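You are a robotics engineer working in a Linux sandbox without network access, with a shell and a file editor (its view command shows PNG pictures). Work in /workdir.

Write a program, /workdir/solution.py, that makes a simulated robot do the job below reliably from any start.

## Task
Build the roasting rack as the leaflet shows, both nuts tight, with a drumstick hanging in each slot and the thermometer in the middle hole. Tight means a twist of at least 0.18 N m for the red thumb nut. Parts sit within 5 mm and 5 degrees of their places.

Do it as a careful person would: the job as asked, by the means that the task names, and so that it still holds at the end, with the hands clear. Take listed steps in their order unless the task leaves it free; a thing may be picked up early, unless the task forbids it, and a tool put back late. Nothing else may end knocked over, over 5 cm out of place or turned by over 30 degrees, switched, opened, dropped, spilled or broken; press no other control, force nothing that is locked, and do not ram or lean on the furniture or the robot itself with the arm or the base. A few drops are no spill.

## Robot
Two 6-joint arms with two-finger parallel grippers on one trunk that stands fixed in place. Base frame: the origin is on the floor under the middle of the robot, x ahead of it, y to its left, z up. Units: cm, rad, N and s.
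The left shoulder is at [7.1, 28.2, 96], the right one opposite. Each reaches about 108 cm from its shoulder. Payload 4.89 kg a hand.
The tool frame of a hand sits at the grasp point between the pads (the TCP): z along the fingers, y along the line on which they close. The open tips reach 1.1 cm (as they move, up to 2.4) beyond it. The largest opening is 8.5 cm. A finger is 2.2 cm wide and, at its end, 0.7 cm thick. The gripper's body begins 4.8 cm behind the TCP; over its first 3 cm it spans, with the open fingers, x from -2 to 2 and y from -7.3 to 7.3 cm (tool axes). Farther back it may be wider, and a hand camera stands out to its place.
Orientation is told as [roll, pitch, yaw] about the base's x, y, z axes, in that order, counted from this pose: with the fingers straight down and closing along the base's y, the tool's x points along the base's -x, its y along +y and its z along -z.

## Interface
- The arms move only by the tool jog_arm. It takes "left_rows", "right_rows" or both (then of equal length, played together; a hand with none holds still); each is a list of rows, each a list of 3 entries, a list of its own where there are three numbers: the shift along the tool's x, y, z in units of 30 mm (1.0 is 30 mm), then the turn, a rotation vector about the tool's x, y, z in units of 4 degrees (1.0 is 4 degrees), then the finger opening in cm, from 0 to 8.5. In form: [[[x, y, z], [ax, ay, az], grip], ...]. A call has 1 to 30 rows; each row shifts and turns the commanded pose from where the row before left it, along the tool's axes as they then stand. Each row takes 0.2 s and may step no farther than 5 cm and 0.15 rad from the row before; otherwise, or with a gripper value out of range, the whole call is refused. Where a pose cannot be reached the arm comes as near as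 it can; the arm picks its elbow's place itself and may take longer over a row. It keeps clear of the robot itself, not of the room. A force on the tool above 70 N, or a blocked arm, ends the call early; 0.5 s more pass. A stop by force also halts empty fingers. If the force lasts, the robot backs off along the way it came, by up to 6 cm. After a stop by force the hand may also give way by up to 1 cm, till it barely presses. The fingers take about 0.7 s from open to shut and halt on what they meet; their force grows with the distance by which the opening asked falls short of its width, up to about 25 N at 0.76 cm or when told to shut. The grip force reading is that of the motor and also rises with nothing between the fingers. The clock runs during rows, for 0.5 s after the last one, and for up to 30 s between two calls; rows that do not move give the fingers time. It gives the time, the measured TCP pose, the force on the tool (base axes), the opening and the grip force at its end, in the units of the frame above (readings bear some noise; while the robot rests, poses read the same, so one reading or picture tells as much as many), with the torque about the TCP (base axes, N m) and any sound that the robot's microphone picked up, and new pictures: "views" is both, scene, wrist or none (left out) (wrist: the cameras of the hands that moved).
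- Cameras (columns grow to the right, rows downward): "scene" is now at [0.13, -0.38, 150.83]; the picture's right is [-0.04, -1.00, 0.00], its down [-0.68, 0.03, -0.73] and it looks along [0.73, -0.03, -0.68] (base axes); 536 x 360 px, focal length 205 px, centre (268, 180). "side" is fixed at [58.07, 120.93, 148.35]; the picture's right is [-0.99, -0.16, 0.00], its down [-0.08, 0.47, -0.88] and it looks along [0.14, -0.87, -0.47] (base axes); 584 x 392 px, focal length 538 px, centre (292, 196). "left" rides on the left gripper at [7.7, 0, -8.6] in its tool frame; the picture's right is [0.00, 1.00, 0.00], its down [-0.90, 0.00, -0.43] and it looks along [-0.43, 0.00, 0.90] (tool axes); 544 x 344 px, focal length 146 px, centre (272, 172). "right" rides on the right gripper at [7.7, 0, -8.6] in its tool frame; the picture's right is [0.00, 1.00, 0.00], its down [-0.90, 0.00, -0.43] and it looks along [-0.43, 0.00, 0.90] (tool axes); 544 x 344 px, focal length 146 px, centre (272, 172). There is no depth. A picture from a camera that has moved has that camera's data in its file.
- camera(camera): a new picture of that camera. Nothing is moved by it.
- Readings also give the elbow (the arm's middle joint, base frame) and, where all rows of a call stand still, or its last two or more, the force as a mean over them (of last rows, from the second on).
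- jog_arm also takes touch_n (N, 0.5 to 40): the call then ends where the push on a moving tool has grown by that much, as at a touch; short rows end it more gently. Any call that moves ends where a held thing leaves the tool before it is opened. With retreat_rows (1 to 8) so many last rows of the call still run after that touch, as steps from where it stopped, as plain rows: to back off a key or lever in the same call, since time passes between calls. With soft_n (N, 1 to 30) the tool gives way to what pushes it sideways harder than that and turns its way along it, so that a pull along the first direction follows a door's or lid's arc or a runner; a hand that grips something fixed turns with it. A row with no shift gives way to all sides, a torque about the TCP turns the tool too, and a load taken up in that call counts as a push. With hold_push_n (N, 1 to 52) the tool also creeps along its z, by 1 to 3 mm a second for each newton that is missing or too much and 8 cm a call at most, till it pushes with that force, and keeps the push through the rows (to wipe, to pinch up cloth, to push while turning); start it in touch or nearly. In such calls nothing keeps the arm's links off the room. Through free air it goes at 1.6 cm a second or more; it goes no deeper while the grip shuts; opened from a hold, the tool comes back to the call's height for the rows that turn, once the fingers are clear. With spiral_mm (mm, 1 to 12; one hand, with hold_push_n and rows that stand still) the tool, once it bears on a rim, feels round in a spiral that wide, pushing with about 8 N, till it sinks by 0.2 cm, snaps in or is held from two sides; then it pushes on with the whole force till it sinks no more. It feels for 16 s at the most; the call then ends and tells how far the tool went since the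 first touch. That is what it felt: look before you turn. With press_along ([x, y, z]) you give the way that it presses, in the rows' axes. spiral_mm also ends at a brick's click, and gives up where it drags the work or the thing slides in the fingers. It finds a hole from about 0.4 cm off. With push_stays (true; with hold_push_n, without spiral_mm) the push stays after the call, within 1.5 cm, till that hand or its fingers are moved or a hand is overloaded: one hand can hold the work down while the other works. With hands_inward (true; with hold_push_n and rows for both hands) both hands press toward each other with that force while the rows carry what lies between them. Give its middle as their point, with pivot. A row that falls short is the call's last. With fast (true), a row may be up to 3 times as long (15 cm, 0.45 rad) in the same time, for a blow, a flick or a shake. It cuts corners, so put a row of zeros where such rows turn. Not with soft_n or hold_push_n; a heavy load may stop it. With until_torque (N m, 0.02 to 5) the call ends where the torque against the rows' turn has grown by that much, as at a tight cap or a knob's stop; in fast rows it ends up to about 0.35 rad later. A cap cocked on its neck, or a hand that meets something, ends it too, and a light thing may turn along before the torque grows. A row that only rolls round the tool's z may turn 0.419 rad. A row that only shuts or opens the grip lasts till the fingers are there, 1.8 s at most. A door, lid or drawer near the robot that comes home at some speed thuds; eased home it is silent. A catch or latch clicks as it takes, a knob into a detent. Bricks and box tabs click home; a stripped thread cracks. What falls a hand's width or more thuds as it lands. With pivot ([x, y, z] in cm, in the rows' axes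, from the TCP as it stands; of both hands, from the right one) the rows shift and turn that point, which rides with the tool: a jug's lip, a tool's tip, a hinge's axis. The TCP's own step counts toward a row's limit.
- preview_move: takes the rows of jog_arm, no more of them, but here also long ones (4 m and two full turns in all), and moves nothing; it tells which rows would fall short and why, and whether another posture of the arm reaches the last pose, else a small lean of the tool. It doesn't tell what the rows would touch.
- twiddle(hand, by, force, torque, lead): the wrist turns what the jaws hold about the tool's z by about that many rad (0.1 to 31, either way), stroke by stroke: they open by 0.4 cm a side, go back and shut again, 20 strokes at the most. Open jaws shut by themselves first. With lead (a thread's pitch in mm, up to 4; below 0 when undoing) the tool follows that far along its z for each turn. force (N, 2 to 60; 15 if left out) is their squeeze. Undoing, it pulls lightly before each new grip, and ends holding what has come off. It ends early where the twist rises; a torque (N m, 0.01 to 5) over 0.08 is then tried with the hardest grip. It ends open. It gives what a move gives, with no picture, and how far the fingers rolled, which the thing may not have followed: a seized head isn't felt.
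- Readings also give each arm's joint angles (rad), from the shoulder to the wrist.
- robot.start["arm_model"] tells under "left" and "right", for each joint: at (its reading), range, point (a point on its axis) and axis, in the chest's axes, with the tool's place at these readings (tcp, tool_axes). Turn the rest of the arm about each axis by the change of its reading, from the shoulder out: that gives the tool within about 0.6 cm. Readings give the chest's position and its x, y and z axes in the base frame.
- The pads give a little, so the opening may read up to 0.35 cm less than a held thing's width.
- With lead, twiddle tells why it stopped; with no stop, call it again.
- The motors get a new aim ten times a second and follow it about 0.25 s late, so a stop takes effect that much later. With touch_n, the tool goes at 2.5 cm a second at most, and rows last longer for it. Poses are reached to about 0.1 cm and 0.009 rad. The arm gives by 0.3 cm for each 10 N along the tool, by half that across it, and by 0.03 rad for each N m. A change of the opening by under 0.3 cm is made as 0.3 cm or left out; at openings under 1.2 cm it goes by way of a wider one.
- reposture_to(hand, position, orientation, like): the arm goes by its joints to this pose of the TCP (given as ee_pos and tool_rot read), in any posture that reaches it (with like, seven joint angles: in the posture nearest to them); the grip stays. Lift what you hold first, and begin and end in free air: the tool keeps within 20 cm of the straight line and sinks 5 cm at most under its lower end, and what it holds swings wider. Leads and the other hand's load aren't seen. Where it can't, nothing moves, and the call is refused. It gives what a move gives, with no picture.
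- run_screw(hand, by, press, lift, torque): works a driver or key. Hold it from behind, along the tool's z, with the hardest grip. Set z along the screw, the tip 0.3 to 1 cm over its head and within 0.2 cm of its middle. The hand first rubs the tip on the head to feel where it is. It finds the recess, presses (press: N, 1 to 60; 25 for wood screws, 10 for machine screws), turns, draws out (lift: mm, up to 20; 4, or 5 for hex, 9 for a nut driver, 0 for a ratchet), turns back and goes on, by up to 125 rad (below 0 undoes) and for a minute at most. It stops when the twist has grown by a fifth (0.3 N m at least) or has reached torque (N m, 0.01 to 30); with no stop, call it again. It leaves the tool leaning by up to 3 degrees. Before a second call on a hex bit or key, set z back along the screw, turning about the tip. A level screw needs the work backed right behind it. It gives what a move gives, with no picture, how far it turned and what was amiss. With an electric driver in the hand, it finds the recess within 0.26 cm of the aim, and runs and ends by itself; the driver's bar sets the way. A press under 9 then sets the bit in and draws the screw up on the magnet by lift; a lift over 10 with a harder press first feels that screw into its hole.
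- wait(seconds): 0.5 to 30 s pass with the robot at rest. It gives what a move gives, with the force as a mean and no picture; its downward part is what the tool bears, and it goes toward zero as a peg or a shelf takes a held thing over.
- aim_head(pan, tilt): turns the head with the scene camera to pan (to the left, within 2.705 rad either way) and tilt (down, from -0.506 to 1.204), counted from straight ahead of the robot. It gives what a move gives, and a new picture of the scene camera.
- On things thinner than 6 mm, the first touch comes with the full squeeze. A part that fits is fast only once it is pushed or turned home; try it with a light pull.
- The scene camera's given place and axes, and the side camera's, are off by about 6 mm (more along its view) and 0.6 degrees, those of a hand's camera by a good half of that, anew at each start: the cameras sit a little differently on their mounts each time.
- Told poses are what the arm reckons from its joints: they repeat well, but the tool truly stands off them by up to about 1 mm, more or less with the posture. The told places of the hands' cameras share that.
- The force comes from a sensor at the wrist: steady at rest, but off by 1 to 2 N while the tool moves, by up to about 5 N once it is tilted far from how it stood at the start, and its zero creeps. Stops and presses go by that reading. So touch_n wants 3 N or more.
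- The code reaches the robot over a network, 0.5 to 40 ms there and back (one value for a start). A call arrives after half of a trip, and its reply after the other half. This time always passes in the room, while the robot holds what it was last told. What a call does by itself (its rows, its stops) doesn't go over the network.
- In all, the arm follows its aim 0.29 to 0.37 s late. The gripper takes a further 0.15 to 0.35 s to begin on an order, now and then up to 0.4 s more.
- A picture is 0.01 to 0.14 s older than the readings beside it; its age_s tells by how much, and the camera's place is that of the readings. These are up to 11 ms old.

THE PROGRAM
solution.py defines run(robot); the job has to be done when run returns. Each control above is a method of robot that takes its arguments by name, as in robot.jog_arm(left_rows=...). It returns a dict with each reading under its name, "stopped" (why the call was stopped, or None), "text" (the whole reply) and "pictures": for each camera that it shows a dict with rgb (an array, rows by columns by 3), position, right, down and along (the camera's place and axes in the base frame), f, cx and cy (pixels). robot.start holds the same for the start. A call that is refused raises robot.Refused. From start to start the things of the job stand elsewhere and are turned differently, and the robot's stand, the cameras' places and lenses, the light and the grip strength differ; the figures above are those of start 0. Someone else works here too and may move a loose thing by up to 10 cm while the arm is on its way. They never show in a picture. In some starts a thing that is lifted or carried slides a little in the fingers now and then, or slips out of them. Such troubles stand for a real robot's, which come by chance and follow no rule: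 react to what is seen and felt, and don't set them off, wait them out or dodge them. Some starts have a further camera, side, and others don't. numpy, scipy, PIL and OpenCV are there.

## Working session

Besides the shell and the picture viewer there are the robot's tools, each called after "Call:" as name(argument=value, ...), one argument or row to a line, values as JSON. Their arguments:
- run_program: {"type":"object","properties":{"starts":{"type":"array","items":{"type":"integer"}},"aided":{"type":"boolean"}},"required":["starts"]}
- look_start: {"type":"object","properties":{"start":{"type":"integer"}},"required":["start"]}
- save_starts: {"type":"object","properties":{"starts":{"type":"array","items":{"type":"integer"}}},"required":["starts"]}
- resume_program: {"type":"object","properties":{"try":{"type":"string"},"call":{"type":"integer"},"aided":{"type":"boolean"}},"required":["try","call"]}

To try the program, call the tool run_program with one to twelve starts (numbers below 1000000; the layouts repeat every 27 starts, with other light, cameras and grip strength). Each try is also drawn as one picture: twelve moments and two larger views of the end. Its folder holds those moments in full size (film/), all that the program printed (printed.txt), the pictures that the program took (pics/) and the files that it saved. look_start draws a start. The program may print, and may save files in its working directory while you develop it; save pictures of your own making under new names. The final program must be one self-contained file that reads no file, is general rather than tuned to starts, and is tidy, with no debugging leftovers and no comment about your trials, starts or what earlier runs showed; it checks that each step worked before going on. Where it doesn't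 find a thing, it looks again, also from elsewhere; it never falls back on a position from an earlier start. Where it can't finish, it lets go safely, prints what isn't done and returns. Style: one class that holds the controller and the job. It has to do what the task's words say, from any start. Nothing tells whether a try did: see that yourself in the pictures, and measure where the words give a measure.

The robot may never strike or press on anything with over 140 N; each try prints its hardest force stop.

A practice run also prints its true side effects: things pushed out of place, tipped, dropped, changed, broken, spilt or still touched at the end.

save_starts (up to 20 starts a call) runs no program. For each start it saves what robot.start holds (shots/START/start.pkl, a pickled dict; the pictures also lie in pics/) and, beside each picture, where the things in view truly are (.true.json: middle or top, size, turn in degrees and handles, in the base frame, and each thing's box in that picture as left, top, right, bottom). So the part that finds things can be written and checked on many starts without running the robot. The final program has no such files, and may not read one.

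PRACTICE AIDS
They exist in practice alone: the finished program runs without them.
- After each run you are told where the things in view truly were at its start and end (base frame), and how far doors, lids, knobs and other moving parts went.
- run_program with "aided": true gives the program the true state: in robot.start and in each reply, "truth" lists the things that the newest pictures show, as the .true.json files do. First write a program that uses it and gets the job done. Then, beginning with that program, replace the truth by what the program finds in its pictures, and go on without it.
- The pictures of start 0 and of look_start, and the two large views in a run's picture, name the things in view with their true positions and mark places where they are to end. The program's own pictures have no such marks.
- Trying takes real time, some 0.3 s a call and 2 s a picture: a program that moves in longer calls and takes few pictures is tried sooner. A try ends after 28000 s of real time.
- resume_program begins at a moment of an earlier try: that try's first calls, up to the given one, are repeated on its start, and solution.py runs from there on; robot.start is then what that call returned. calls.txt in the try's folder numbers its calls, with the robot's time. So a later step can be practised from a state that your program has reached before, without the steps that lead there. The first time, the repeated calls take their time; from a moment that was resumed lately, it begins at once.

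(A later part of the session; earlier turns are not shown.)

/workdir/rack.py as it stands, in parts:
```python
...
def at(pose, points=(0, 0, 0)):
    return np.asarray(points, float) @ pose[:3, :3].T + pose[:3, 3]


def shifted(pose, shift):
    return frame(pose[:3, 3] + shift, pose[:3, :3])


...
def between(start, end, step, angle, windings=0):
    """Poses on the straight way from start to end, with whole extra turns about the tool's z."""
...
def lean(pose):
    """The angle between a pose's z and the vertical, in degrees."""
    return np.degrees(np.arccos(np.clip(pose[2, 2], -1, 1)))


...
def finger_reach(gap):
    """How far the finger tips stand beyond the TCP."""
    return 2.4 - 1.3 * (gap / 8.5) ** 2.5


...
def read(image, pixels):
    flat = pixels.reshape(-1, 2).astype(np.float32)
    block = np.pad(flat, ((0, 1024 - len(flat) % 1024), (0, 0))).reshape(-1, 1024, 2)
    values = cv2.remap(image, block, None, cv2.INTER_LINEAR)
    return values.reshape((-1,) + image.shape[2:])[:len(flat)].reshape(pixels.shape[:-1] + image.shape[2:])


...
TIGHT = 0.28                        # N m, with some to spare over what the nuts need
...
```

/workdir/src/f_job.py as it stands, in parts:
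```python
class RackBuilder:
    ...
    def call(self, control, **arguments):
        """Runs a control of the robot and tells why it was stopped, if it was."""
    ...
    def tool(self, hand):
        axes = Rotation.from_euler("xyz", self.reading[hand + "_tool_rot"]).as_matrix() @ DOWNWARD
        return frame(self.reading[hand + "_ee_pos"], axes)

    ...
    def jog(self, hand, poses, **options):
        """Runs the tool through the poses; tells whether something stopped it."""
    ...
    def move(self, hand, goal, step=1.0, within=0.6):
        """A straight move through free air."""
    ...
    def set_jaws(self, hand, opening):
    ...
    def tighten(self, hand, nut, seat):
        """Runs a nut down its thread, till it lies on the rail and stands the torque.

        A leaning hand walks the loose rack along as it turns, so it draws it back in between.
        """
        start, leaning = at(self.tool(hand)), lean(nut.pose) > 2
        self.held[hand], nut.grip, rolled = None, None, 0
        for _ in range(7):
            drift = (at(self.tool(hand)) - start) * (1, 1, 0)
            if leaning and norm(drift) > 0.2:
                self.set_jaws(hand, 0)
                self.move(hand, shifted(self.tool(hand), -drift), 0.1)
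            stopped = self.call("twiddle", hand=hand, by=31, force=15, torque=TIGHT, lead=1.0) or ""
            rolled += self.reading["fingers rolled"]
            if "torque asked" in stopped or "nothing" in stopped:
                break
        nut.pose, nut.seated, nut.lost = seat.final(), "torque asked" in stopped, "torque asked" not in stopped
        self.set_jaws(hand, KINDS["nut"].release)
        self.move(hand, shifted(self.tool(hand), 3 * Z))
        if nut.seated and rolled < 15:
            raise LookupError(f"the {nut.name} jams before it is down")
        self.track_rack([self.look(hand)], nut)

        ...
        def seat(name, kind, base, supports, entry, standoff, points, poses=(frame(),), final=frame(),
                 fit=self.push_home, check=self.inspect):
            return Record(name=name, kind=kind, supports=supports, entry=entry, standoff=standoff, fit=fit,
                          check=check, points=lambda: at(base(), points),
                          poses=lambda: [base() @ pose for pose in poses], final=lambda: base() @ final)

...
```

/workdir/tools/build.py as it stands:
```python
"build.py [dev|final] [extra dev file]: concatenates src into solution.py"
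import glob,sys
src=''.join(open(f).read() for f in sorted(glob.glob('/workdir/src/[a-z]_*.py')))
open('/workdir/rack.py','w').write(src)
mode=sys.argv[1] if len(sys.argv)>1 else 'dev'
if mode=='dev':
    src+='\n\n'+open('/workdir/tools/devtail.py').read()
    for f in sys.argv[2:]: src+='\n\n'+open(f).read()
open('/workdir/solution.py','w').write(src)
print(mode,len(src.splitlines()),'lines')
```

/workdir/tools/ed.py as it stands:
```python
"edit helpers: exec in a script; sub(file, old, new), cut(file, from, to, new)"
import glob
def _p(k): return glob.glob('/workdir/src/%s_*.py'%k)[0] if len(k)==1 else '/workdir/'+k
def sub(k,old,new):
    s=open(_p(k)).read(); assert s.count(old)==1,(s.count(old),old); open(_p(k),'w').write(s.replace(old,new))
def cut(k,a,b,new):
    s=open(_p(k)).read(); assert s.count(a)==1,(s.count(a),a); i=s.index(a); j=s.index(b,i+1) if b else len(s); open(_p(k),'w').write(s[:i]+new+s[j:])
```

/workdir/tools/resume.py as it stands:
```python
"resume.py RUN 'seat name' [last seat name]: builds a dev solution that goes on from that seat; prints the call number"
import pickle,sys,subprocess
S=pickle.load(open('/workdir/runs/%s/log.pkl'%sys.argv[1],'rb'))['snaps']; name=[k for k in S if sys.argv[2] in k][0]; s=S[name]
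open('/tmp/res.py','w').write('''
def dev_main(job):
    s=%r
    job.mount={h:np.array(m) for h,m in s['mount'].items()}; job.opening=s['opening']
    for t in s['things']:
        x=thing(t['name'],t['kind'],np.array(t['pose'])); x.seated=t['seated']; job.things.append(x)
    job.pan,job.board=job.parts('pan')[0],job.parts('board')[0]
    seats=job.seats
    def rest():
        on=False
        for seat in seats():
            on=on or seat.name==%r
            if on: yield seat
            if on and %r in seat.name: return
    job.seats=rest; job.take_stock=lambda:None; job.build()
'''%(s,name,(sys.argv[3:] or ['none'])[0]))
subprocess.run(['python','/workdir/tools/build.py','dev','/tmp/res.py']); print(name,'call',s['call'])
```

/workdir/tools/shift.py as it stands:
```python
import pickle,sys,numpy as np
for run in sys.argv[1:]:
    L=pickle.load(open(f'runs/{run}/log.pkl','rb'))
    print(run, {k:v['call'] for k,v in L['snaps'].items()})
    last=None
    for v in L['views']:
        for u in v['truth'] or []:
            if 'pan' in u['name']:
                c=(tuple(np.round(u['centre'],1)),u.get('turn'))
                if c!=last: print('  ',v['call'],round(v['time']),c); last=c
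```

```bash
cd /workdir; cat > /tmp/e4.py <<'E'
exec(open('/workdir/tools/ed.py').read())
sub('f','''        start, leaning = at(self.tool(hand)), lean(nut.pose) > 2
''','''        leaning = lean(nut.pose) > 2
''')
sub('f','''            drift = (at(self.tool(hand)) - start) * (1, 1, 0)
            if leaning and norm(drift) > 0.2:
                self.set_jaws(hand, 0)
                self.move(hand, shifted(self.tool(hand), -drift), 0.1)
''','')
sub('f','''            if "torque asked" in stopped or "nothing" in stopped:
                break
''','''            if "torque asked" in stopped or "nothing" in stopped:
                break
            drift = (at(self.tool(hand), finger_reach(0) * Z) - at(seat.final())) * (1, 1, 0)
            if leaning and norm(drift) > 0.15:
                self.set_jaws(hand, 0)
                self.jog(hand, between(self.tool(hand), shifted(self.tool(hand), -drift), 0.1, 0.1))
''')
E
python /tmp/e4.py; grep -n "def tighten" -A26 src/f_job.py; python tools/resume.py 047_start323 'the right nut' 'the right nut'
```

```text
741:    def tighten(self, hand, nut, seat):
742-        """Runs a nut down its thread, till it lies on the rail and stands the torque.
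743-
744-        A leaning hand walks the loose rack along as it turns, so it draws it back in between.
745-        """
746-        leaning = lean(nut.pose) > 2
747-        self.held[hand], nut.grip, rolled = None, None, 0
748-        for _ in range(7):
749-            stopped = self.call("twiddle", hand=hand, by=31, force=15, torque=TIGHT, lead=1.0) or ""
750-            rolled += self.reading["fingers rolled"]
751-            if "torque asked" in stopped or "nothing" in stopped:
752-                break
753-            drift = (at(self.tool(hand), finger_reach(0) * Z) - at(seat.final())) * (1, 1, 0)
754-            if leaning and norm(drift) > 0.15:
755-                self.set_jaws(hand, 0)
756-                self.jog(hand, between(self.tool(hand), shifted(self.tool(hand), -drift), 0.1, 0.1))
757-        nut.pose, nut.seated, nut.lost = seat.final(), "torque asked" in stopped, "torque asked" not in stopped
758-        self.set_jaws(hand, KINDS["nut"].release)
759-        self.move(hand, shifted(self.tool(hand), 3 * Z))
760-        if nut.seated and rolled < 15:
761-            raise LookupError(f"the {nut.name} jams before it is down")
762-        self.track_rack([self.look(hand)], nut)
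763-
764-    def hang(self, hand, seat, goal):
765-        """Slides a drumstick into its slot; it may pivot in the soft grip, so a look tells if it went in."""
766-        drumstick = self.held[hand]
767-        for count, aside in enumerate(np.outer((0, 0.22, -0.22), Y)):
dev 1801 lines
the right nut call 185
```

Call:
resume_program(
  try="047_start323",
  call=185,
  aided=true,
)

```text
start 323: the program ran to its end; ended at 578 s after 59 calls; force stops 0; side effects: none; picture: runs/052_start323/film.png
truly, at the start (base frame, cm): rack post middle [75.5, 49.5, 84.6], turned -90.0 degrees; rack post middle [75.5, 42.5, 84.6], turned -90.0 degrees; slotted rail middle [102.0, 11.0, 77.0], turned -90.0 degrees; spiced drumstick middle [92.0, 51.0, 77.9], turned -90.0 degrees; spiced drumstick middle [92.0, 44.4, 77.9], turned -90.0 degrees; spiced drumstick middle [92.0, 37.8, 77.9], turned -90.0 degrees; spiced drumstick middle [92.0, -15.8, 77.9], turned -90.0 degrees; spiced drumstick middle [92.0, -22.4, 77.9], turned -90.0 degrees; spiced drumstick middle [92.0, -29.0, 77.9], turned -90.0 degrees; oven thermometer middle [75.5, -27.5, 80.1], turned -90.0 degrees; red thumb nut middle [77.5, 13.6, 76.2], turned -112.0 degrees; red thumb nut middle [72.1, 12.7, 76.2], turned 110.0 degrees; ribbed meat tray middle [92.0, -22.4, 76.3], turned -90.0 degrees
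truly, at the end (base frame, cm): rack post middle [89.1, 29.5, 84.6], turned -90.0 degrees; rack post middle [88.8, -7.6, 84.6], turned -92.0 degrees; slotted rail middle [88.7, 10.8, 92.5], turned -90.0 degrees; spiced drumstick middle [92.0, 51.0, 77.9], turned -90.0 degrees; spiced drumstick middle [92.0, 44.4, 77.9], turned -90.0 degrees; spiced drumstick middle [92.0, 37.8, 77.9], turned -90.0 degrees; spiced drumstick middle [92.0, -15.8, 77.9], turned -90.0 degrees; spiced drumstick middle [92.0, -22.4, 77.9], turned -90.0 degrees; spiced drumstick middle [92.0, -29.0, 77.9], turned -90.0 degrees; oven thermometer middle [75.5, -27.5, 80.1], turned -90.0 degrees; red thumb nut middle [77.5, 13.6, 76.2], turned -112.0 degrees; red thumb nut middle [88.8, -7.7, 93.5], turned 4.0 degrees
The rack is built.
real 439 s, robot 578 s, views 7
```

```bash
cd /workdir; grep -B6 -A14 "start_thread" runs/052_start323/dev.txt | cut -c1-170 | head -60; python tools/shift.py 052_start323; tail -22 runs/052_start323/calls.txt | awk '{printf "%s %s %s; ",$1,$2,$4}'
```

```text
 354.4     S2 rail sup 0.50 at [89.04 10.89 92.56] lean 0.0/0 E[ 0.04 -0.01  0.06]
 354.4     M3 nut 1 sup 0.47 at [88.99 -7.82 95.92] lean 4.5/4 E[ 0.09 -0.02  0.02] mv 0.07
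 354.4     M3 rail sup 0.51 at [89.03 10.88 92.57] lean 0.1/0 E[ 0.03 -0.02  0.07] mv 0.01
 358.0     S4 rail sup 0.47 at [89.04 10.88 92.56] lean 0.0/0 E[ 0.04 -0.02  0.06]
 358.0     M5 nut 1 sup 0.49 at [89.1  -7.72 94.98] lean 4.4/4 E[ 0.1  -0.02 -0.02] mv 0.02
 358.0     M5 rail sup 0.49 at [89.04 10.87 92.57] lean 0.1/0 E[ 0.04 -0.03  0.07] mv 0.01
 363.5   #27 start_thread right
 363.5     #27 heft right
 373.5       -> -0.06666666666666667
 373.5     #33 feel right
 377.5       -> True short [ 0.11 -0.02 -0.77] p [88.87, -7.7, 95.98] F [-0.3, 0.0, 1.0] T [-0.02, -0.01, 0.01] gap 2.53/24.4
 382.3     #35 heft right
 393.2       -> 2.6999999999999997
 397.9   #44 tighten right nut 1 the right nut
 397.9     twiddle [88.47, -7.74, 95.77] None
 464.6     twiddle [88.4, -7.64, 95.69] None
 532.3     twiddle [88.61, -7.64, 95.69] the twist at the wrist rose to the torque asked for
 573.8     S6 rail sup 0.50 at [88.74 10.75 92.56] lean 0.0/0 E[ 0.04 -0.05  0.06]
 573.8     -> p [88.62, -7.63, 98.67] F [-0.1, 0.1, 0.6] T [-0.01, 0.01, 0.0] gap 3.72/0.0
 573.8 #58 empty_hands
052_start323 {'the right nut': 1}
   5 333 ((np.float64(89.5), np.float64(11.0), np.float64(77.2)), None)
   58 574 ((np.float64(89.2), np.float64(11.0), np.float64(77.2)), None)
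223 388.9 jog_arm; 224 390.4 wait; 225 391.6 jog_arm; 226 393.2 wait; 227 395.6 jog_arm; 228 396.8 jog_arm; 229 397.9 jog_arm; 230 460.6 twiddle; 231 462.0 jog_arm; 232 463.0 wait; 233 464.6 jog_arm; 234 528.0 twiddle; 235 529.2 jog_arm; 236 530.2 wait; 237 532.3 jog_arm; 238 569.7 twiddle; 239 570.5 jog_arm; 240 571.6 wait; 241 572.8 jog_arm; 242 573.8 wait; 243 573.9 camera; 244 578.0 jog_arm; 
```

```bash
cd /workdir; cat > /tmp/e5.py <<'E'
exec(open('/workdir/tools/ed.py').read())
cut('f','    def tighten(self','        nut.pose, nut.seated, nut.lost = seat.final()','''    def tighten(self, hand, nut, seat):
        """Runs a nut down its thread, till it lies on the rail and stands the torque.

        A leaning hand walks the loose rack along as it turns; it draws it back, and tries the nut once more.
        """
        astray = lean(nut.pose) > 2
        self.held[hand], nut.grip, rolled = None, None, 0
        for _ in range(8):
            stopped = self.call("twiddle", hand=hand, by=31, force=15, torque=TIGHT, lead=1.0) or ""
            rolled += self.reading["fingers rolled"]
            if astray and "torque asked" in stopped:
                drift = (at(self.tool(hand), finger_reach(0) * Z) - at(seat.final())) * (1, 1, 0)
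                self.set_jaws(hand, 0)
                self.jog(hand, between(self.tool(hand), shifted(self.tool(hand), -drift), 0.1, 0.1))
                astray = False
            elif "torque asked" in stopped or "nothing" in stopped:
                break
''')
E
python /tmp/e5.py; python tools/resume.py 047_start323 'the right nut' 'the right nut'
```

```text
dev 1802 lines
the right nut call 185
```

Call:
resume_program(
  try="047_start323",
  call=185,
  aided=true,
)

```text
start 323: the program ran to its end; ended at 588 s after 56 calls; force stops 0; side effects: none; picture: runs/053_start323/film.png
truly, at the start (base frame, cm): rack post middle [75.5, 49.5, 84.6], turned -90.0 degrees; rack post middle [75.5, 42.5, 84.6], turned -90.0 degrees; slotted rail middle [102.0, 11.0, 77.0], turned -90.0 degrees; spiced drumstick middle [92.0, 51.0, 77.9], turned -90.0 degrees; spiced drumstick middle [92.0, 44.4, 77.9], turned -90.0 degrees; spiced drumstick middle [92.0, 37.8, 77.9], turned -90.0 degrees; spiced drumstick middle [92.0, -15.8, 77.9], turned -90.0 degrees; spiced drumstick middle [92.0, -22.4, 77.9], turned -90.0 degrees; spiced drumstick middle [92.0, -29.0, 77.9], turned -90.0 degrees; oven thermometer middle [75.5, -27.5, 80.1], turned -90.0 degrees; red thumb nut middle [77.5, 13.6, 76.2], turned -112.0 degrees; red thumb nut middle [72.1, 12.7, 76.2], turned 110.0 degrees; ribbed meat tray middle [92.0, -22.4, 76.3], turned -90.0 degrees
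truly, at the end (base frame, cm): rack post middle [89.1, 29.5, 84.6], turned -91.0 degrees; rack post middle [88.8, -7.7, 84.6], turned -91.0 degrees; slotted rail middle [88.6, 10.8, 92.5], turned -91.0 degrees; spiced drumstick middle [92.0, 51.0, 77.9], turned -90.0 degrees; spiced drumstick middle [92.0, 44.4, 77.9], turned -90.0 degrees; spiced drumstick middle [92.0, 37.8, 77.9], turned -90.0 degrees; spiced drumstick middle [92.0, -15.8, 77.9], turned -90.0 degrees; spiced drumstick middle [92.0, -22.4, 77.9], turned -90.0 degrees; spiced drumstick middle [92.0, -29.0, 77.9], turned -90.0 degrees; oven thermometer middle [75.5, -27.5, 80.1], turned -90.0 degrees; red thumb nut middle [77.5, 13.6, 76.2], turned -112.0 degrees; red thumb nut middle [88.8, -7.7, 93.5], turned 70.0 degrees
The rack is built.
real 485 s, robot 588 s, views 7
```

```bash
cd /workdir; grep -B2 -A16 "start_thread" runs/053_start323/dev.txt | cut -c1-170 | head -60; python tools/shift.py 053_start323; tail -16 runs/053_start323/calls.txt | awk '{printf "%s %s %s; ",$1,$2,$4}'
```

```text
 358.7     M5 nut 1 sup 0.49 at [89.07 -7.81 95.02] lean 4.0/4 E[ 0.07 -0.01  0.02] mv 0.04
 358.7     M5 rail sup 0.48 at [89.02 10.85 92.57] lean 0.1/0 E[ 0.02 -0.05  0.07] mv 0.01
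 365.3   #27 start_thread right
 365.3     #27 heft right
 375.4       -> 0.10000000000000002
 375.4     #33 feel right
 379.6       -> True short [-0.02 -0.11 -0.64] p [88.96, -7.65, 95.82] F [-0.2, 0.7, 1.1] T [0.2, 0.16, -0.01] gap 2.39/24.8
 384.5     #35 heft right
 396.0       -> 4.166666666666667
 399.5   #43 tighten right nut 1 the right nut
 399.5     twiddle [88.45, -7.69, 95.7] None
 462.9     twiddle [88.04, -7.76, 95.48] None
 527.0     twiddle [87.99, -7.76, 95.57] the twist at the wrist rose to the torque asked for
 567.1     twiddle [88.81, -7.77, 95.58] the twist at the wrist rose to the torque asked for
 583.5     S6 rail sup 0.39 at [88.89 10.74 92.56] lean 0.0/0 E[ 0.29 -0.06  0.06]
 583.5     -> p [88.63, -7.78, 98.53] F [0.1, 0.0, 0.9] T [-0.03, 0.03, -0.02] gap 3.65/0.1
 583.5 #55 empty_hands
053_start323 {'the right nut': 1}
   5 333 ((np.float64(89.5), np.float64(11.0), np.float64(77.2)), None)
   55 584 ((np.float64(89.2), np.float64(10.9), np.float64(77.2)), None)
226 396.0 wait; 227 398.4 jog_arm; 228 399.5 jog_arm; 229 462.9 twiddle; 230 527.0 twiddle; 231 562.0 twiddle; 232 563.3 jog_arm; 233 564.3 wait; 234 567.1 jog_arm; 235 579.3 twiddle; 236 580.1 jog_arm; 237 581.1 wait; 238 582.5 jog_arm; 239 583.5 wait; 240 583.5 camera; 241 587.7 jog_arm; 
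```

```bash
cd /workdir; cat > /tmp/e6.py <<'E'
exec(open('/workdir/tools/ed.py').read())
cut('f','    def tighten(self','        nut.pose, nut.seated, nut.lost = seat.final()','''    def tighten(self, hand, nut, seat):
        """Runs a nut down its thread, till it lies on the rail and stands the torque.

        A leaning hand walks the loose rack along as it turns, so in between it draws it back, and a little beyond.
        """
        leaning = lean(nut.pose) > 2
        self.held[hand], nut.grip, rolled = None, None, 0
        for _ in range(7):
            stopped = self.call("twiddle", hand=hand, by=31, force=15, torque=TIGHT, lead=1.0) or ""
            rolled += self.reading["fingers rolled"]
            if "torque asked" in stopped or "nothing" in stopped:
                break
            if leaning:
                drift = (at(self.tool(hand), finger_reach(0) * Z) - at(seat.final())) * (1, 1, 0)
                self.set_jaws(hand, 0)
                self.jog(hand, between(self.tool(hand), shifted(self.tool(hand), -1.5 * drift), 0.1, 0.1))
''')
E
python /tmp/e6.py; python tools/resume.py 047_start323 'the right nut' 'the right nut'
```

```text
dev 1801 lines
the right nut call 185
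```

Call:
resume_program(
  try="047_start323",
  call=185,
  aided=true,
)

```text
start 323: the program ran to its end; ended at 580 s after 58 calls; force stops 0; side effects: none; picture: runs/054_start323/film.png
truly, at the start (base frame, cm): rack post middle [75.5, 49.5, 84.6], turned -90.0 degrees; rack post middle [75.5, 42.5, 84.6], turned -90.0 degrees; slotted rail middle [102.0, 11.0, 77.0], turned -90.0 degrees; spiced drumstick middle [92.0, 51.0, 77.9], turned -90.0 degrees; spiced drumstick middle [92.0, 44.4, 77.9], turned -90.0 degrees; spiced drumstick middle [92.0, 37.8, 77.9], turned -90.0 degrees; spiced drumstick middle [92.0, -15.8, 77.9], turned -90.0 degrees; spiced drumstick middle [92.0, -22.4, 77.9], turned -90.0 degrees; spiced drumstick middle [92.0, -29.0, 77.9], turned -90.0 degrees; oven thermometer middle [75.5, -27.5, 80.1], turned -90.0 degrees; red thumb nut middle [77.5, 13.6, 76.2], turned -112.0 degrees; red thumb nut middle [72.1, 12.7, 76.2], turned 110.0 degrees; ribbed meat tray middle [92.0, -22.4, 76.3], turned -90.0 degrees
truly, at the end (base frame, cm): rack post middle [89.1, 29.6, 84.6], turned -90.0 degrees; rack post middle [88.9, -7.6, 84.6], turned -92.0 degrees; slotted rail middle [88.8, 10.9, 92.5], turned -91.0 degrees; spiced drumstick middle [92.0, 51.0, 77.9], turned -90.0 degrees; spiced drumstick middle [92.0, 44.4, 77.9], turned -90.0 degrees; spiced drumstick middle [92.0, 37.8, 77.9], turned -90.0 degrees; spiced drumstick middle [92.0, -15.8, 77.9], turned -90.0 degrees; spiced drumstick middle [92.0, -22.4, 77.9], turned -90.0 degrees; spiced drumstick middle [92.0, -29.0, 77.9], turned -90.0 degrees; oven thermometer middle [75.5, -27.5, 80.1], turned -90.0 degrees; red thumb nut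 middle [77.5, 13.6, 76.2], turned -112.0 degrees; red thumb nut middle [88.9, -7.6, 93.5], turned -16.0 degrees
The rack is built.
real 454 s, robot 580 s, views 7
```

```bash
cd /workdir; grep -A14 "start_thread" runs/054_start323/dev.txt | cut -c1-170 | head -60; python tools/shift.py 054_start323
```

```text
 364.8   #27 start_thread right
 364.8     #27 heft right
 374.9       -> -0.10000000000000002
 374.9     #33 feel right
 378.7       -> True short [ 0.08 -0.04 -0.77] p [88.87, -7.71, 96.01] F [0.0, 0.1, 1.4] T [-0.01, 0.02, -0.02] gap 2.56/25.0
 383.6     #35 heft right
 394.4       -> 1.9666666666666668
 397.5   #43 tighten right nut 1 the right nut
 397.5     twiddle [88.65, -7.69, 95.72] None
 464.6     twiddle [88.52, -7.65, 95.51] None
 533.3     twiddle [88.65, -7.64, 95.27] the twist at the wrist rose to the torque asked for
 575.0     S6 rail sup 0.49 at [88.87 10.87 92.56] lean 0.0/0 E[ 0.07 -0.03  0.06]
 575.0     -> p [88.68, -7.64, 98.31] F [0.1, 0.4, 0.0] T [-0.07, 0.03, 0.0] gap 3.72/0.1
 575.0 #57 empty_hands
054_start323 {'the right nut': 1}
   5 333 ((np.float64(89.5), np.float64(11.0), np.float64(77.2)), None)
   57 575 ((np.float64(89.3), np.float64(11.0), np.float64(77.2)), None)
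```

```bash
cd /workdir; grep -n "def between" -A12 src/a_geometry.py; python tools/build.py final; awk 'length>120' solution.py; python -c "import solution"; cp solution.py backup/final_055.py; rm -rf backup/src_055; cp -r src backup/src_055
```

```text
64:def between(start, end, step, angle, windings=0):
65-    """Poses on the straight way from start to end, with whole extra turns about the tool's z."""
66-    shift, rotation = at(end) - at(start), swing(start, end)
67-    whole = norm(rotation + 2 * np.pi * windings * Z) + abs(windings) * norm(rotation[:2])
68-    count = int(np.ceil(max(norm(shift) / step, whole / angle, 1)))
69-    share = np.arange(1, count + 1)[:, None] / count
70-    poses = np.tile(np.eye(4), (count, 1, 1))
71-    poses[:, :3, 3] = at(start) + share * shift
72-    turns = Rotation.from_rotvec(share * rotation) * Rotation.from_rotvec(share * 2 * np.pi * windings * Z)
73-    poses[:, :3, :3] = start[:3, :3] @ turns.as_matrix()
74-    return poses
75-
76-
final 1643 lines
```

Call:
run_program(
  starts=[232,233,234,235,236,237,238,242],
)

```text
start 232: the program ran to its end; ended at 1414 s after 660 calls; force stops 0; side effects: none; picture: runs/055_start232/film.png
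truly, at the start (base frame, cm): rack post middle [75.5, 34.5, 84.6], turned -90.0 degrees; rack post middle [75.5, 27.5, 84.6], turned -90.0 degrees; slotted rail middle [102.1, -4.0, 77.0], turned -90.0 degrees; spiced drumstick middle [92.0, 36.0, 77.9], turned -90.0 degrees; spiced drumstick middle [92.0, 29.4, 77.9], turned -90.0 degrees; spiced drumstick middle [92.0, 22.8, 77.9], turned -90.0 degrees; spiced drumstick middle [92.0, -30.8, 77.9], turned -90.0 degrees; spiced drumstick middle [92.0, -37.4, 77.9], turned -90.0 degrees; spiced drumstick middle [92.0, -44.0, 77.9], turned -90.0 degrees; oven thermometer middle [75.5, -42.5, 80.1], turned -90.0 degrees; red thumb nut middle [77.3, -31.2, 76.2], turned 16.0 degrees; red thumb nut middle [70.7, -25.7, 76.2], turned -156.0 degrees; ribbed meat tray middle [92.0, -37.4, 76.3], turned -90.0 degrees; white prep board middle [88.0, -4.0, 78.4], turned -90.0 degrees; drip pan middle [89.5, -4.0, 77.2], turned -90.0 degrees
truly, at the end (base frame, cm): rack post middle [89.2, 14.8, 84.6], turned -91.0 degrees; rack post middle [89.2, -22.4, 84.6], turned -92.0 degrees; slotted rail middle [89.1, -3.8, 92.5], turned -90.0 degrees; spiced drumstick middle [88.2, -0.8, 87.8], turned -86.0 degrees; spiced drumstick middle [88.2, 4.7, 87.8], turned -70.0 degrees; spiced drumstick middle [88.2, 10.4, 87.8], turned -69.0 degrees; spiced drumstick middle [88.1, -17.9, 87.8], turned -80.0 degrees; spiced drumstick middle [88.1, -12.3, 87.8], turned -87.0 degrees; spiced drumstick middle [88.1, -6.6, 87.8], turned -64.0 degrees; oven thermometer middle [90.7, -3.8, 90.0], turned -90.0 degrees; red thumb nut middle [89.2, -22.4, 93.5], turned -2.0 degrees; red thumb nut middle [89.2, 14.9, 93.5], turned -161.0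 degrees
The rack is built.

start 233: the program ran to its end; ended at 1349 s after 641 calls; force stops 0; side effects: none; picture: runs/055_start233/film.png
truly, at the start (base frame, cm): rack post middle [70.5, 44.5, 84.6], turned -90.0 degrees; rack post middle [70.5, 37.5, 84.6], turned -90.0 degrees; slotted rail middle [97.0, 6.0, 77.0], turned -90.0 degrees; spiced drumstick middle [87.0, 46.0, 77.9], turned -90.0 degrees; spiced drumstick middle [87.0, 39.4, 77.9], turned -90.0 degrees; spiced drumstick middle [87.0, 32.8, 77.9], turned -90.0 degrees; spiced drumstick middle [87.0, -20.8, 77.9], turned -90.0 degrees; spiced drumstick middle [87.0, -27.4, 77.9], turned -90.0 degrees; spiced drumstick middle [87.0, -34.0, 77.9], turned -90.0 degrees; oven thermometer middle [70.5, -32.5, 80.1], turned -90.0 degrees; red thumb nut middle [74.2, -22.6, 76.2], turned -120.0 degrees; red thumb nut middle [68.5, -5.7, 76.2], turned -2.0 degrees; ribbed meat tray middle [87.0, 39.4, 76.3], turned -90.0 degrees; white prep board middle [83.0, 6.0, 78.4], turned -90.0 degrees; drip pan middle [84.5, 6.0, 77.2], turned -90.0 degrees
truly, at the end (base frame, cm): rack post middle [84.2, 24.8, 84.6], turned -92.0 degrees; rack post middle [84.2, -12.5, 84.6], turned -91.0 degrees; slotted rail middle [84.0, 6.3, 92.5], turned -89.0 degrees; spiced drumstick middle [83.0, 14.7, 87.8], turned -97.0 degrees; spiced drumstick middle [83.1, 9.2, 87.8], turned -75.0 degrees; spiced drumstick middle [82.9, 20.4, 87.8], turned -69.0 degrees; spiced drumstick middle [83.1, -7.9, 87.8], turned -76.0 degrees; spiced drumstick middle [83.1, 3.4, 87.8], turned -87.0 degrees; spiced drumstick middle [83.0, -2.3, 87.8], turned -64.0 degrees; oven thermometer middle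 [85.7, 6.4, 89.9], turned -89.0 degrees; red thumb nut middle [84.2, -12.5, 93.5], turned -133.0 degrees; red thumb nut middle [84.1, 24.8, 93.5], turned -45.0 degrees
The rack is built.

start 234: the program ran to its end; ended at 1430 s after 666 calls; force stops 0; side effects: none; picture: runs/055_start234/film.png
truly, at the start (base frame, cm): rack post middle [70.5, 39.5, 84.6], turned -90.0 degrees; rack post middle [70.5, 32.5, 84.6], turned -90.0 degrees; slotted rail middle [97.0, 1.0, 77.0], turned -90.0 degrees; spiced drumstick middle [87.0, 41.0, 77.9], turned -90.0 degrees; spiced drumstick middle [87.0, 34.4, 77.9], turned -90.0 degrees; spiced drumstick middle [87.0, 27.8, 77.9], turned -90.0 degrees; spiced drumstick middle [87.0, -25.8, 77.9], turned -90.0 degrees; spiced drumstick middle [87.0, -32.4, 77.9], turned -90.0 degrees; spiced drumstick middle [87.0, -39.0, 77.9], turned -90.0 degrees; oven thermometer middle [70.5, -37.5, 80.1], turned -90.0 degrees; red thumb nut middle [70.9, -30.4, 76.2], turned 34.0 degrees; red thumb nut middle [63.5, -35.8, 75.2], turned -103.0 degrees; ribbed meat tray middle [87.0, -32.4, 76.3], turned -90.0 degrees; white prep board middle [83.0, 1.0, 78.4], turned -90.0 degrees; drip pan middle [84.5, 1.0, 77.2], turned -90.0 degrees
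truly, at the end (base frame, cm): rack post middle [84.0, 19.7, 84.6], turned -92.0 degrees; rack post middle [84.2, -17.5, 84.6], turned -91.0 degrees; slotted rail middle [83.9, 1.1, 92.5], turned -89.0 degrees; spiced drumstick middle [83.0, 3.8, 87.8], turned -81.0 degrees; spiced drumstick middle [82.9, 9.5, 87.8], turned -72.0 degrees; spiced drumstick middle [82.8, 15.3, 87.8], turned -66.0 degrees; spiced drumstick middle [83.1, -13.1, 87.8], turned -75.0 degrees; spiced drumstick middle [83.0, -1.8, 87.8], turned -84.0 degrees; spiced drumstick middle [83.1, -7.4, 87.8], turned -52.0 degrees; oven thermometer middle [85.8, 1.1, 89.9], turned -89.0 degrees; red thumb nut middle [84.1, -17.5, 93.5], turned -4.0 degrees; red thumb nut middle [84.0, 19.7, 93.5], turned 94.0 degrees
The rack is built.

start 235: the program ran to its end; ended at 1355 s after 653 calls; force stops 0; side effects: none; picture: runs/055_start235/film.png
truly, at the start (base frame, cm): rack post middle [75.5, 44.5, 84.6], turned -90.0 degrees; rack post middle [75.5, 37.5, 84.6], turned -90.0 degrees; slotted rail middle [102.0, 6.0, 77.0], turned -90.0 degrees; spiced drumstick middle [92.0, 46.0, 77.9], turned -90.0 degrees; spiced drumstick middle [92.0, 39.4, 77.9], turned -90.0 degrees; spiced drumstick middle [92.0, 32.8, 77.9], turned -90.0 degrees; spiced drumstick middle [92.0, -20.8, 77.9], turned -90.0 degrees; spiced drumstick middle [92.0, -27.4, 77.9], turned -90.0 degrees; spiced drumstick middle [92.0, -34.0, 77.9], turned -90.0 degrees; oven thermometer middle [75.5, -32.5, 80.1], turned -90.0 degrees; red thumb nut middle [79.4, -18.1, 76.2], turned -12.0 degrees; red thumb nut middle [70.8, -17.1, 76.2], turned 0.0 degrees; white prep board middle [88.0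, 6.0, 78.4], turned -90.0 degrees; ribbed meat tray middle [92.0, -27.4, 76.3], turned -90.0 degrees; drip pan middle [89.5, 6.0, 77.2], turned -90.0 degrees
truly, at the end (base frame, cm): rack post middle [89.1, 24.6, 84.6], turned -91.0 degrees; rack post middle [89.3, -12.6, 84.6], turned -91.0 degrees; slotted rail middle [88.9, 6.0, 92.5], turned -90.0 degrees; spiced drumstick middle [87.9, 8.9, 87.8], turned -86.0 degrees; spiced drumstick middle [87.9, 14.5, 87.8], turned -64.0 degrees; spiced drumstick middle [87.9, 20.1, 87.8], turned -70.0 degrees; spiced drumstick middle [88.1, -8.2, 87.8], turned -87.0 degrees; spiced drumstick middle [88.0, -2.5, 87.8], turned -86.0 degrees; spiced drumstick middle [88.0, 3.1, 87.8], turned -63.0 degrees; oven thermometer middle [90.6, 6.1, 90.0], turned -89.0 degrees; red thumb nut middle [89.3, -12.6, 93.5], turned -29.0 degrees; red thumb nut middle [89.1, 24.6, 93.5], turned -14.0 degrees
The rack is built.

start 236: the program ran to its end; ended at 1455 s after 699 calls; force stops 0; side effects: none; picture: runs/055_start236/film.png
truly, at the start (base frame, cm): rack post middle [70.5, 34.5, 84.6], turned -90.0 degrees; rack post middle [70.5, 27.5, 84.6], turned -90.0 degrees; slotted rail middle [97.1, -4.0, 77.0], turned -90.0 degrees; spiced drumstick middle [87.0, 36.0, 77.9], turned -90.0 degrees; spiced drumstick middle [87.0, 29.4, 77.9], turned -90.0 degrees; spiced drumstick middle [87.0, 22.8, 77.9], turned -90.0 degrees; spiced drumstick middle [87.0, -30.8, 77.9], turned -90.0 degrees; spiced drumstick middle [87.0, -37.4, 77.9], turned -90.0 degrees; spiced drumstick middle [87.0, -44.0, 77.9], turned -90.0 degrees; oven thermometer middle [70.5, -42.5, 80.1], turned -90.0 degrees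; red thumb nut middle [65.0, -24.6, 76.2], turned -40.0 degrees; red thumb nut middle [100.9, -28.7, 76.2], turned 56.0 degrees; ribbed meat tray middle [87.0, 29.4, 76.3], turned -90.0 degrees
truly, at the end (base frame, cm): rack post middle [84.2, 14.7, 84.6], turned -91.0 degrees; rack post middle [84.2, -22.4, 84.6], turned -91.0 degrees; slotted rail middle [84.0, -3.7, 92.5], turned -90.0 degrees; spiced drumstick middle [83.1, 4.7, 87.8], turned -97.0 degrees; spiced drumstick middle [83.1, -0.9, 87.8], turned -75.0 degrees; spiced drumstick middle [83.0, 10.4, 87.8], turned -68.0 degrees; spiced drumstick middle [83.2, -17.9, 87.8], turned -80.0 degrees; spiced drumstick middle [83.2, -12.2, 87.8], turned -73.0 degrees; spiced drumstick middle [83.1, -6.6, 87.8], turned -62.0 degrees; oven thermometer middle [85.8, -3.7, 90.0], turned -89.0 degrees; red thumb nut middle [84.2, -22.4, 93.5], turned -55.0 degrees; red thumb nut middle [84.2, 14.7, 93.5], turned 50.0 degrees
The rack is built.

start 237: the program ran to its end; ended at 1379 s after 649 calls; force stops 0; side effects: none; picture: runs/055_start237/film.png
truly, at the start (base frame, cm): rack post middle [75.5, 44.5, 84.6], turned -90.0 degrees; rack post middle [75.5, 37.5, 84.6], turned -90.0 degrees; slotted rail middle [102.0, 6.0, 77.0], turned -90.0 degrees; spiced drumstick middle [92.0, 46.0, 77.9], turned -90.0 degrees; spiced drumstick middle [92.0, 39.4, 77.9], turned -90.0 degrees; spiced drumstick middle [92.0, 32.8, 77.9], turned -90.0 degrees; spiced drumstick middle [92.0, -20.8, 77.9], turned -90.0 degrees; spiced drumstick middle [92.0, -27.4, 77.9], turned -90.0 degrees; spiced drumstick middle [92.0, -34.0, 77.9], turned -90.0 degrees; oven thermometer middle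 [75.5, -32.5, 80.1], turned -90.0 degrees; red thumb nut middle [73.2, 0.6, 76.2], turned -35.0 degrees; red thumb nut middle [76.8, -12.4, 76.2], turned 104.0 degrees; ribbed meat tray middle [92.0, 39.4, 76.3], turned -90.0 degrees
truly, at the end (base frame, cm): rack post middle [89.0, -12.4, 84.6], turned -90.0 degrees; rack post middle [89.0, 24.7, 84.6], turned -90.0 degrees; slotted rail middle [88.8, 6.1, 92.5], turned -90.0 degrees; spiced drumstick middle [87.9, 8.9, 87.8], turned -87.0 degrees; spiced drumstick middle [87.9, 14.6, 87.8], turned -69.0 degrees; spiced drumstick middle [87.9, 20.3, 87.8], turned -63.0 degrees; spiced drumstick middle [87.9, -8.0, 87.8], turned -87.0 degrees; spiced drumstick middle [87.9, -2.3, 87.8], turned -88.0 degrees; spiced drumstick middle [87.9, 3.3, 87.8], turned -62.0 degrees; oven thermometer middle [90.7, 6.2, 90.0], turned -90.0 degrees; red thumb nut middle [89.0, 24.6, 93.5], turned -22.0 degrees; red thumb nut middle [89.0, -12.3, 93.5], turned 82.0 degrees
The rack is built.

start 238: the program ran to its end; ended at 1412 s after 654 calls; force stops 0; side effects: none; picture: runs/055_start238/film.png
truly, at the start (base frame, cm): rack post middle [70.5, 49.5, 84.6], turned -90.0 degrees; rack post middle [70.5, 42.5, 84.6], turned -90.0 degrees; slotted rail middle [97.0, 11.0, 77.0], turned -90.0 degrees; spiced drumstick middle [87.0, 51.0, 77.9], turned -90.0 degrees; spiced drumstick middle [87.0, 44.4, 77.9], turned -90.0 degrees; spiced drumstick middle [87.0, 37.8, 77.9], turned -90.0 degrees; spiced drumstick middle [87.0, -15.8, 77.9], turned -90.0 degrees; spiced drumstick middle [87.0, -22.4, 77.9], turned -90.0 degrees; spiced drumstick middle [87.0, -29.0, 77.9], turned -90.0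 degrees; oven thermometer middle [70.5, -27.5, 80.1], turned -90.0 degrees; red thumb nut middle [63.2, 0.7, 75.2], turned 92.0 degrees; red thumb nut middle [73.1, -7.3, 76.2], turned 137.0 degrees; ribbed meat tray middle [87.0, 44.4, 76.3], turned -90.0 degrees; ribbed meat tray middle [87.0, -22.4, 76.3], turned -90.0 degrees
truly, at the end (base frame, cm): rack post middle [84.1, -7.6, 84.6], turned -91.0 degrees; rack post middle [84.2, 29.6, 84.6], turned -92.0 degrees; slotted rail middle [84.0, 11.1, 92.5], turned -90.0 degrees; spiced drumstick middle [83.0, 19.5, 87.8], turned -99.0 degrees; spiced drumstick middle [83.0, 13.9, 87.8], turned -70.0 degrees; spiced drumstick middle [82.9, 25.2, 87.8], turned -69.0 degrees; spiced drumstick middle [83.2, -3.0, 87.8], turned -79.0 degrees; spiced drumstick middle [83.1, 2.7, 87.8], turned -78.0 degrees; spiced drumstick middle [83.1, 8.3, 87.8], turned -64.0 degrees; oven thermometer middle [85.7, 11.2, 89.9], turned -90.0 degrees; red thumb nut middle [84.1, 29.6, 93.5], turned -101.0 degrees; red thumb nut middle [84.1, -7.6, 93.5], turned 113.0 degrees
The rack is built.

start 242: the program ran to its end; ended at 1321 s after 630 calls; force stops 0; side effects: none; picture: runs/055_start242/film.png
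truly, at the start (base frame, cm): rack post middle [75.5, 49.5, 84.6], turned -90.0 degrees; rack post middle [75.5, 42.5, 84.6], turned -90.0 degrees; slotted rail middle [102.0, 11.0, 77.0], turned -90.0 degrees; spiced drumstick middle [92.0, 51.0, 77.9], turned -90.0 degrees; spiced drumstick middle [92.0, 44.4, 77.9], turned -90.0 degrees; spiced drumstick middle [92.0, 37.8, 77.9], turned -90.0 degrees; spiced drumstick middle [92.0, -15.8, 77.9], turned -90.0 degrees; spiced drumstick middle [92.0, -22.4, 77.9], turned -90.0 degrees; spiced drumstick middle [92.0, -29.0, 77.9], turned -90.0 degrees; oven thermometer middle [75.5, -27.5, 80.1], turned -90.0 degrees; red thumb nut middle [77.5, 13.6, 76.2], turned -112.0 degrees; red thumb nut middle [72.1, 12.7, 76.2], turned 110.0 degrees
truly, at the end (base frame, cm): rack post middle [89.3, 29.5, 84.6], turned -91.0 degrees; rack post middle [89.1, -7.6, 84.6], turned -91.0 degrees; slotted rail middle [89.0, 10.9, 92.5], turned -90.0 degrees; spiced drumstick middle [88.1, 13.8, 87.8], turned -85.0 degrees; spiced drumstick middle [88.1, 19.6, 87.8], turned -71.0 degrees; spiced drumstick middle [88.2, 25.1, 87.8], turned -73.0 degrees; spiced drumstick middle [87.9, -3.3, 87.8], turned -81.0 degrees; spiced drumstick middle [88.0, 8.1, 87.8], turned -85.0 degrees; spiced drumstick middle [88.0, 2.4, 87.8], turned -63.0 degrees; oven thermometer middle [90.6, 11.0, 89.9], turned -90.0 degrees; red thumb nut middle [89.2, 29.5, 93.5], turned -139.0 degrees; red thumb nut middle [89.1, -7.6, 93.5], turned 34.0 degrees
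The rack is built.
```

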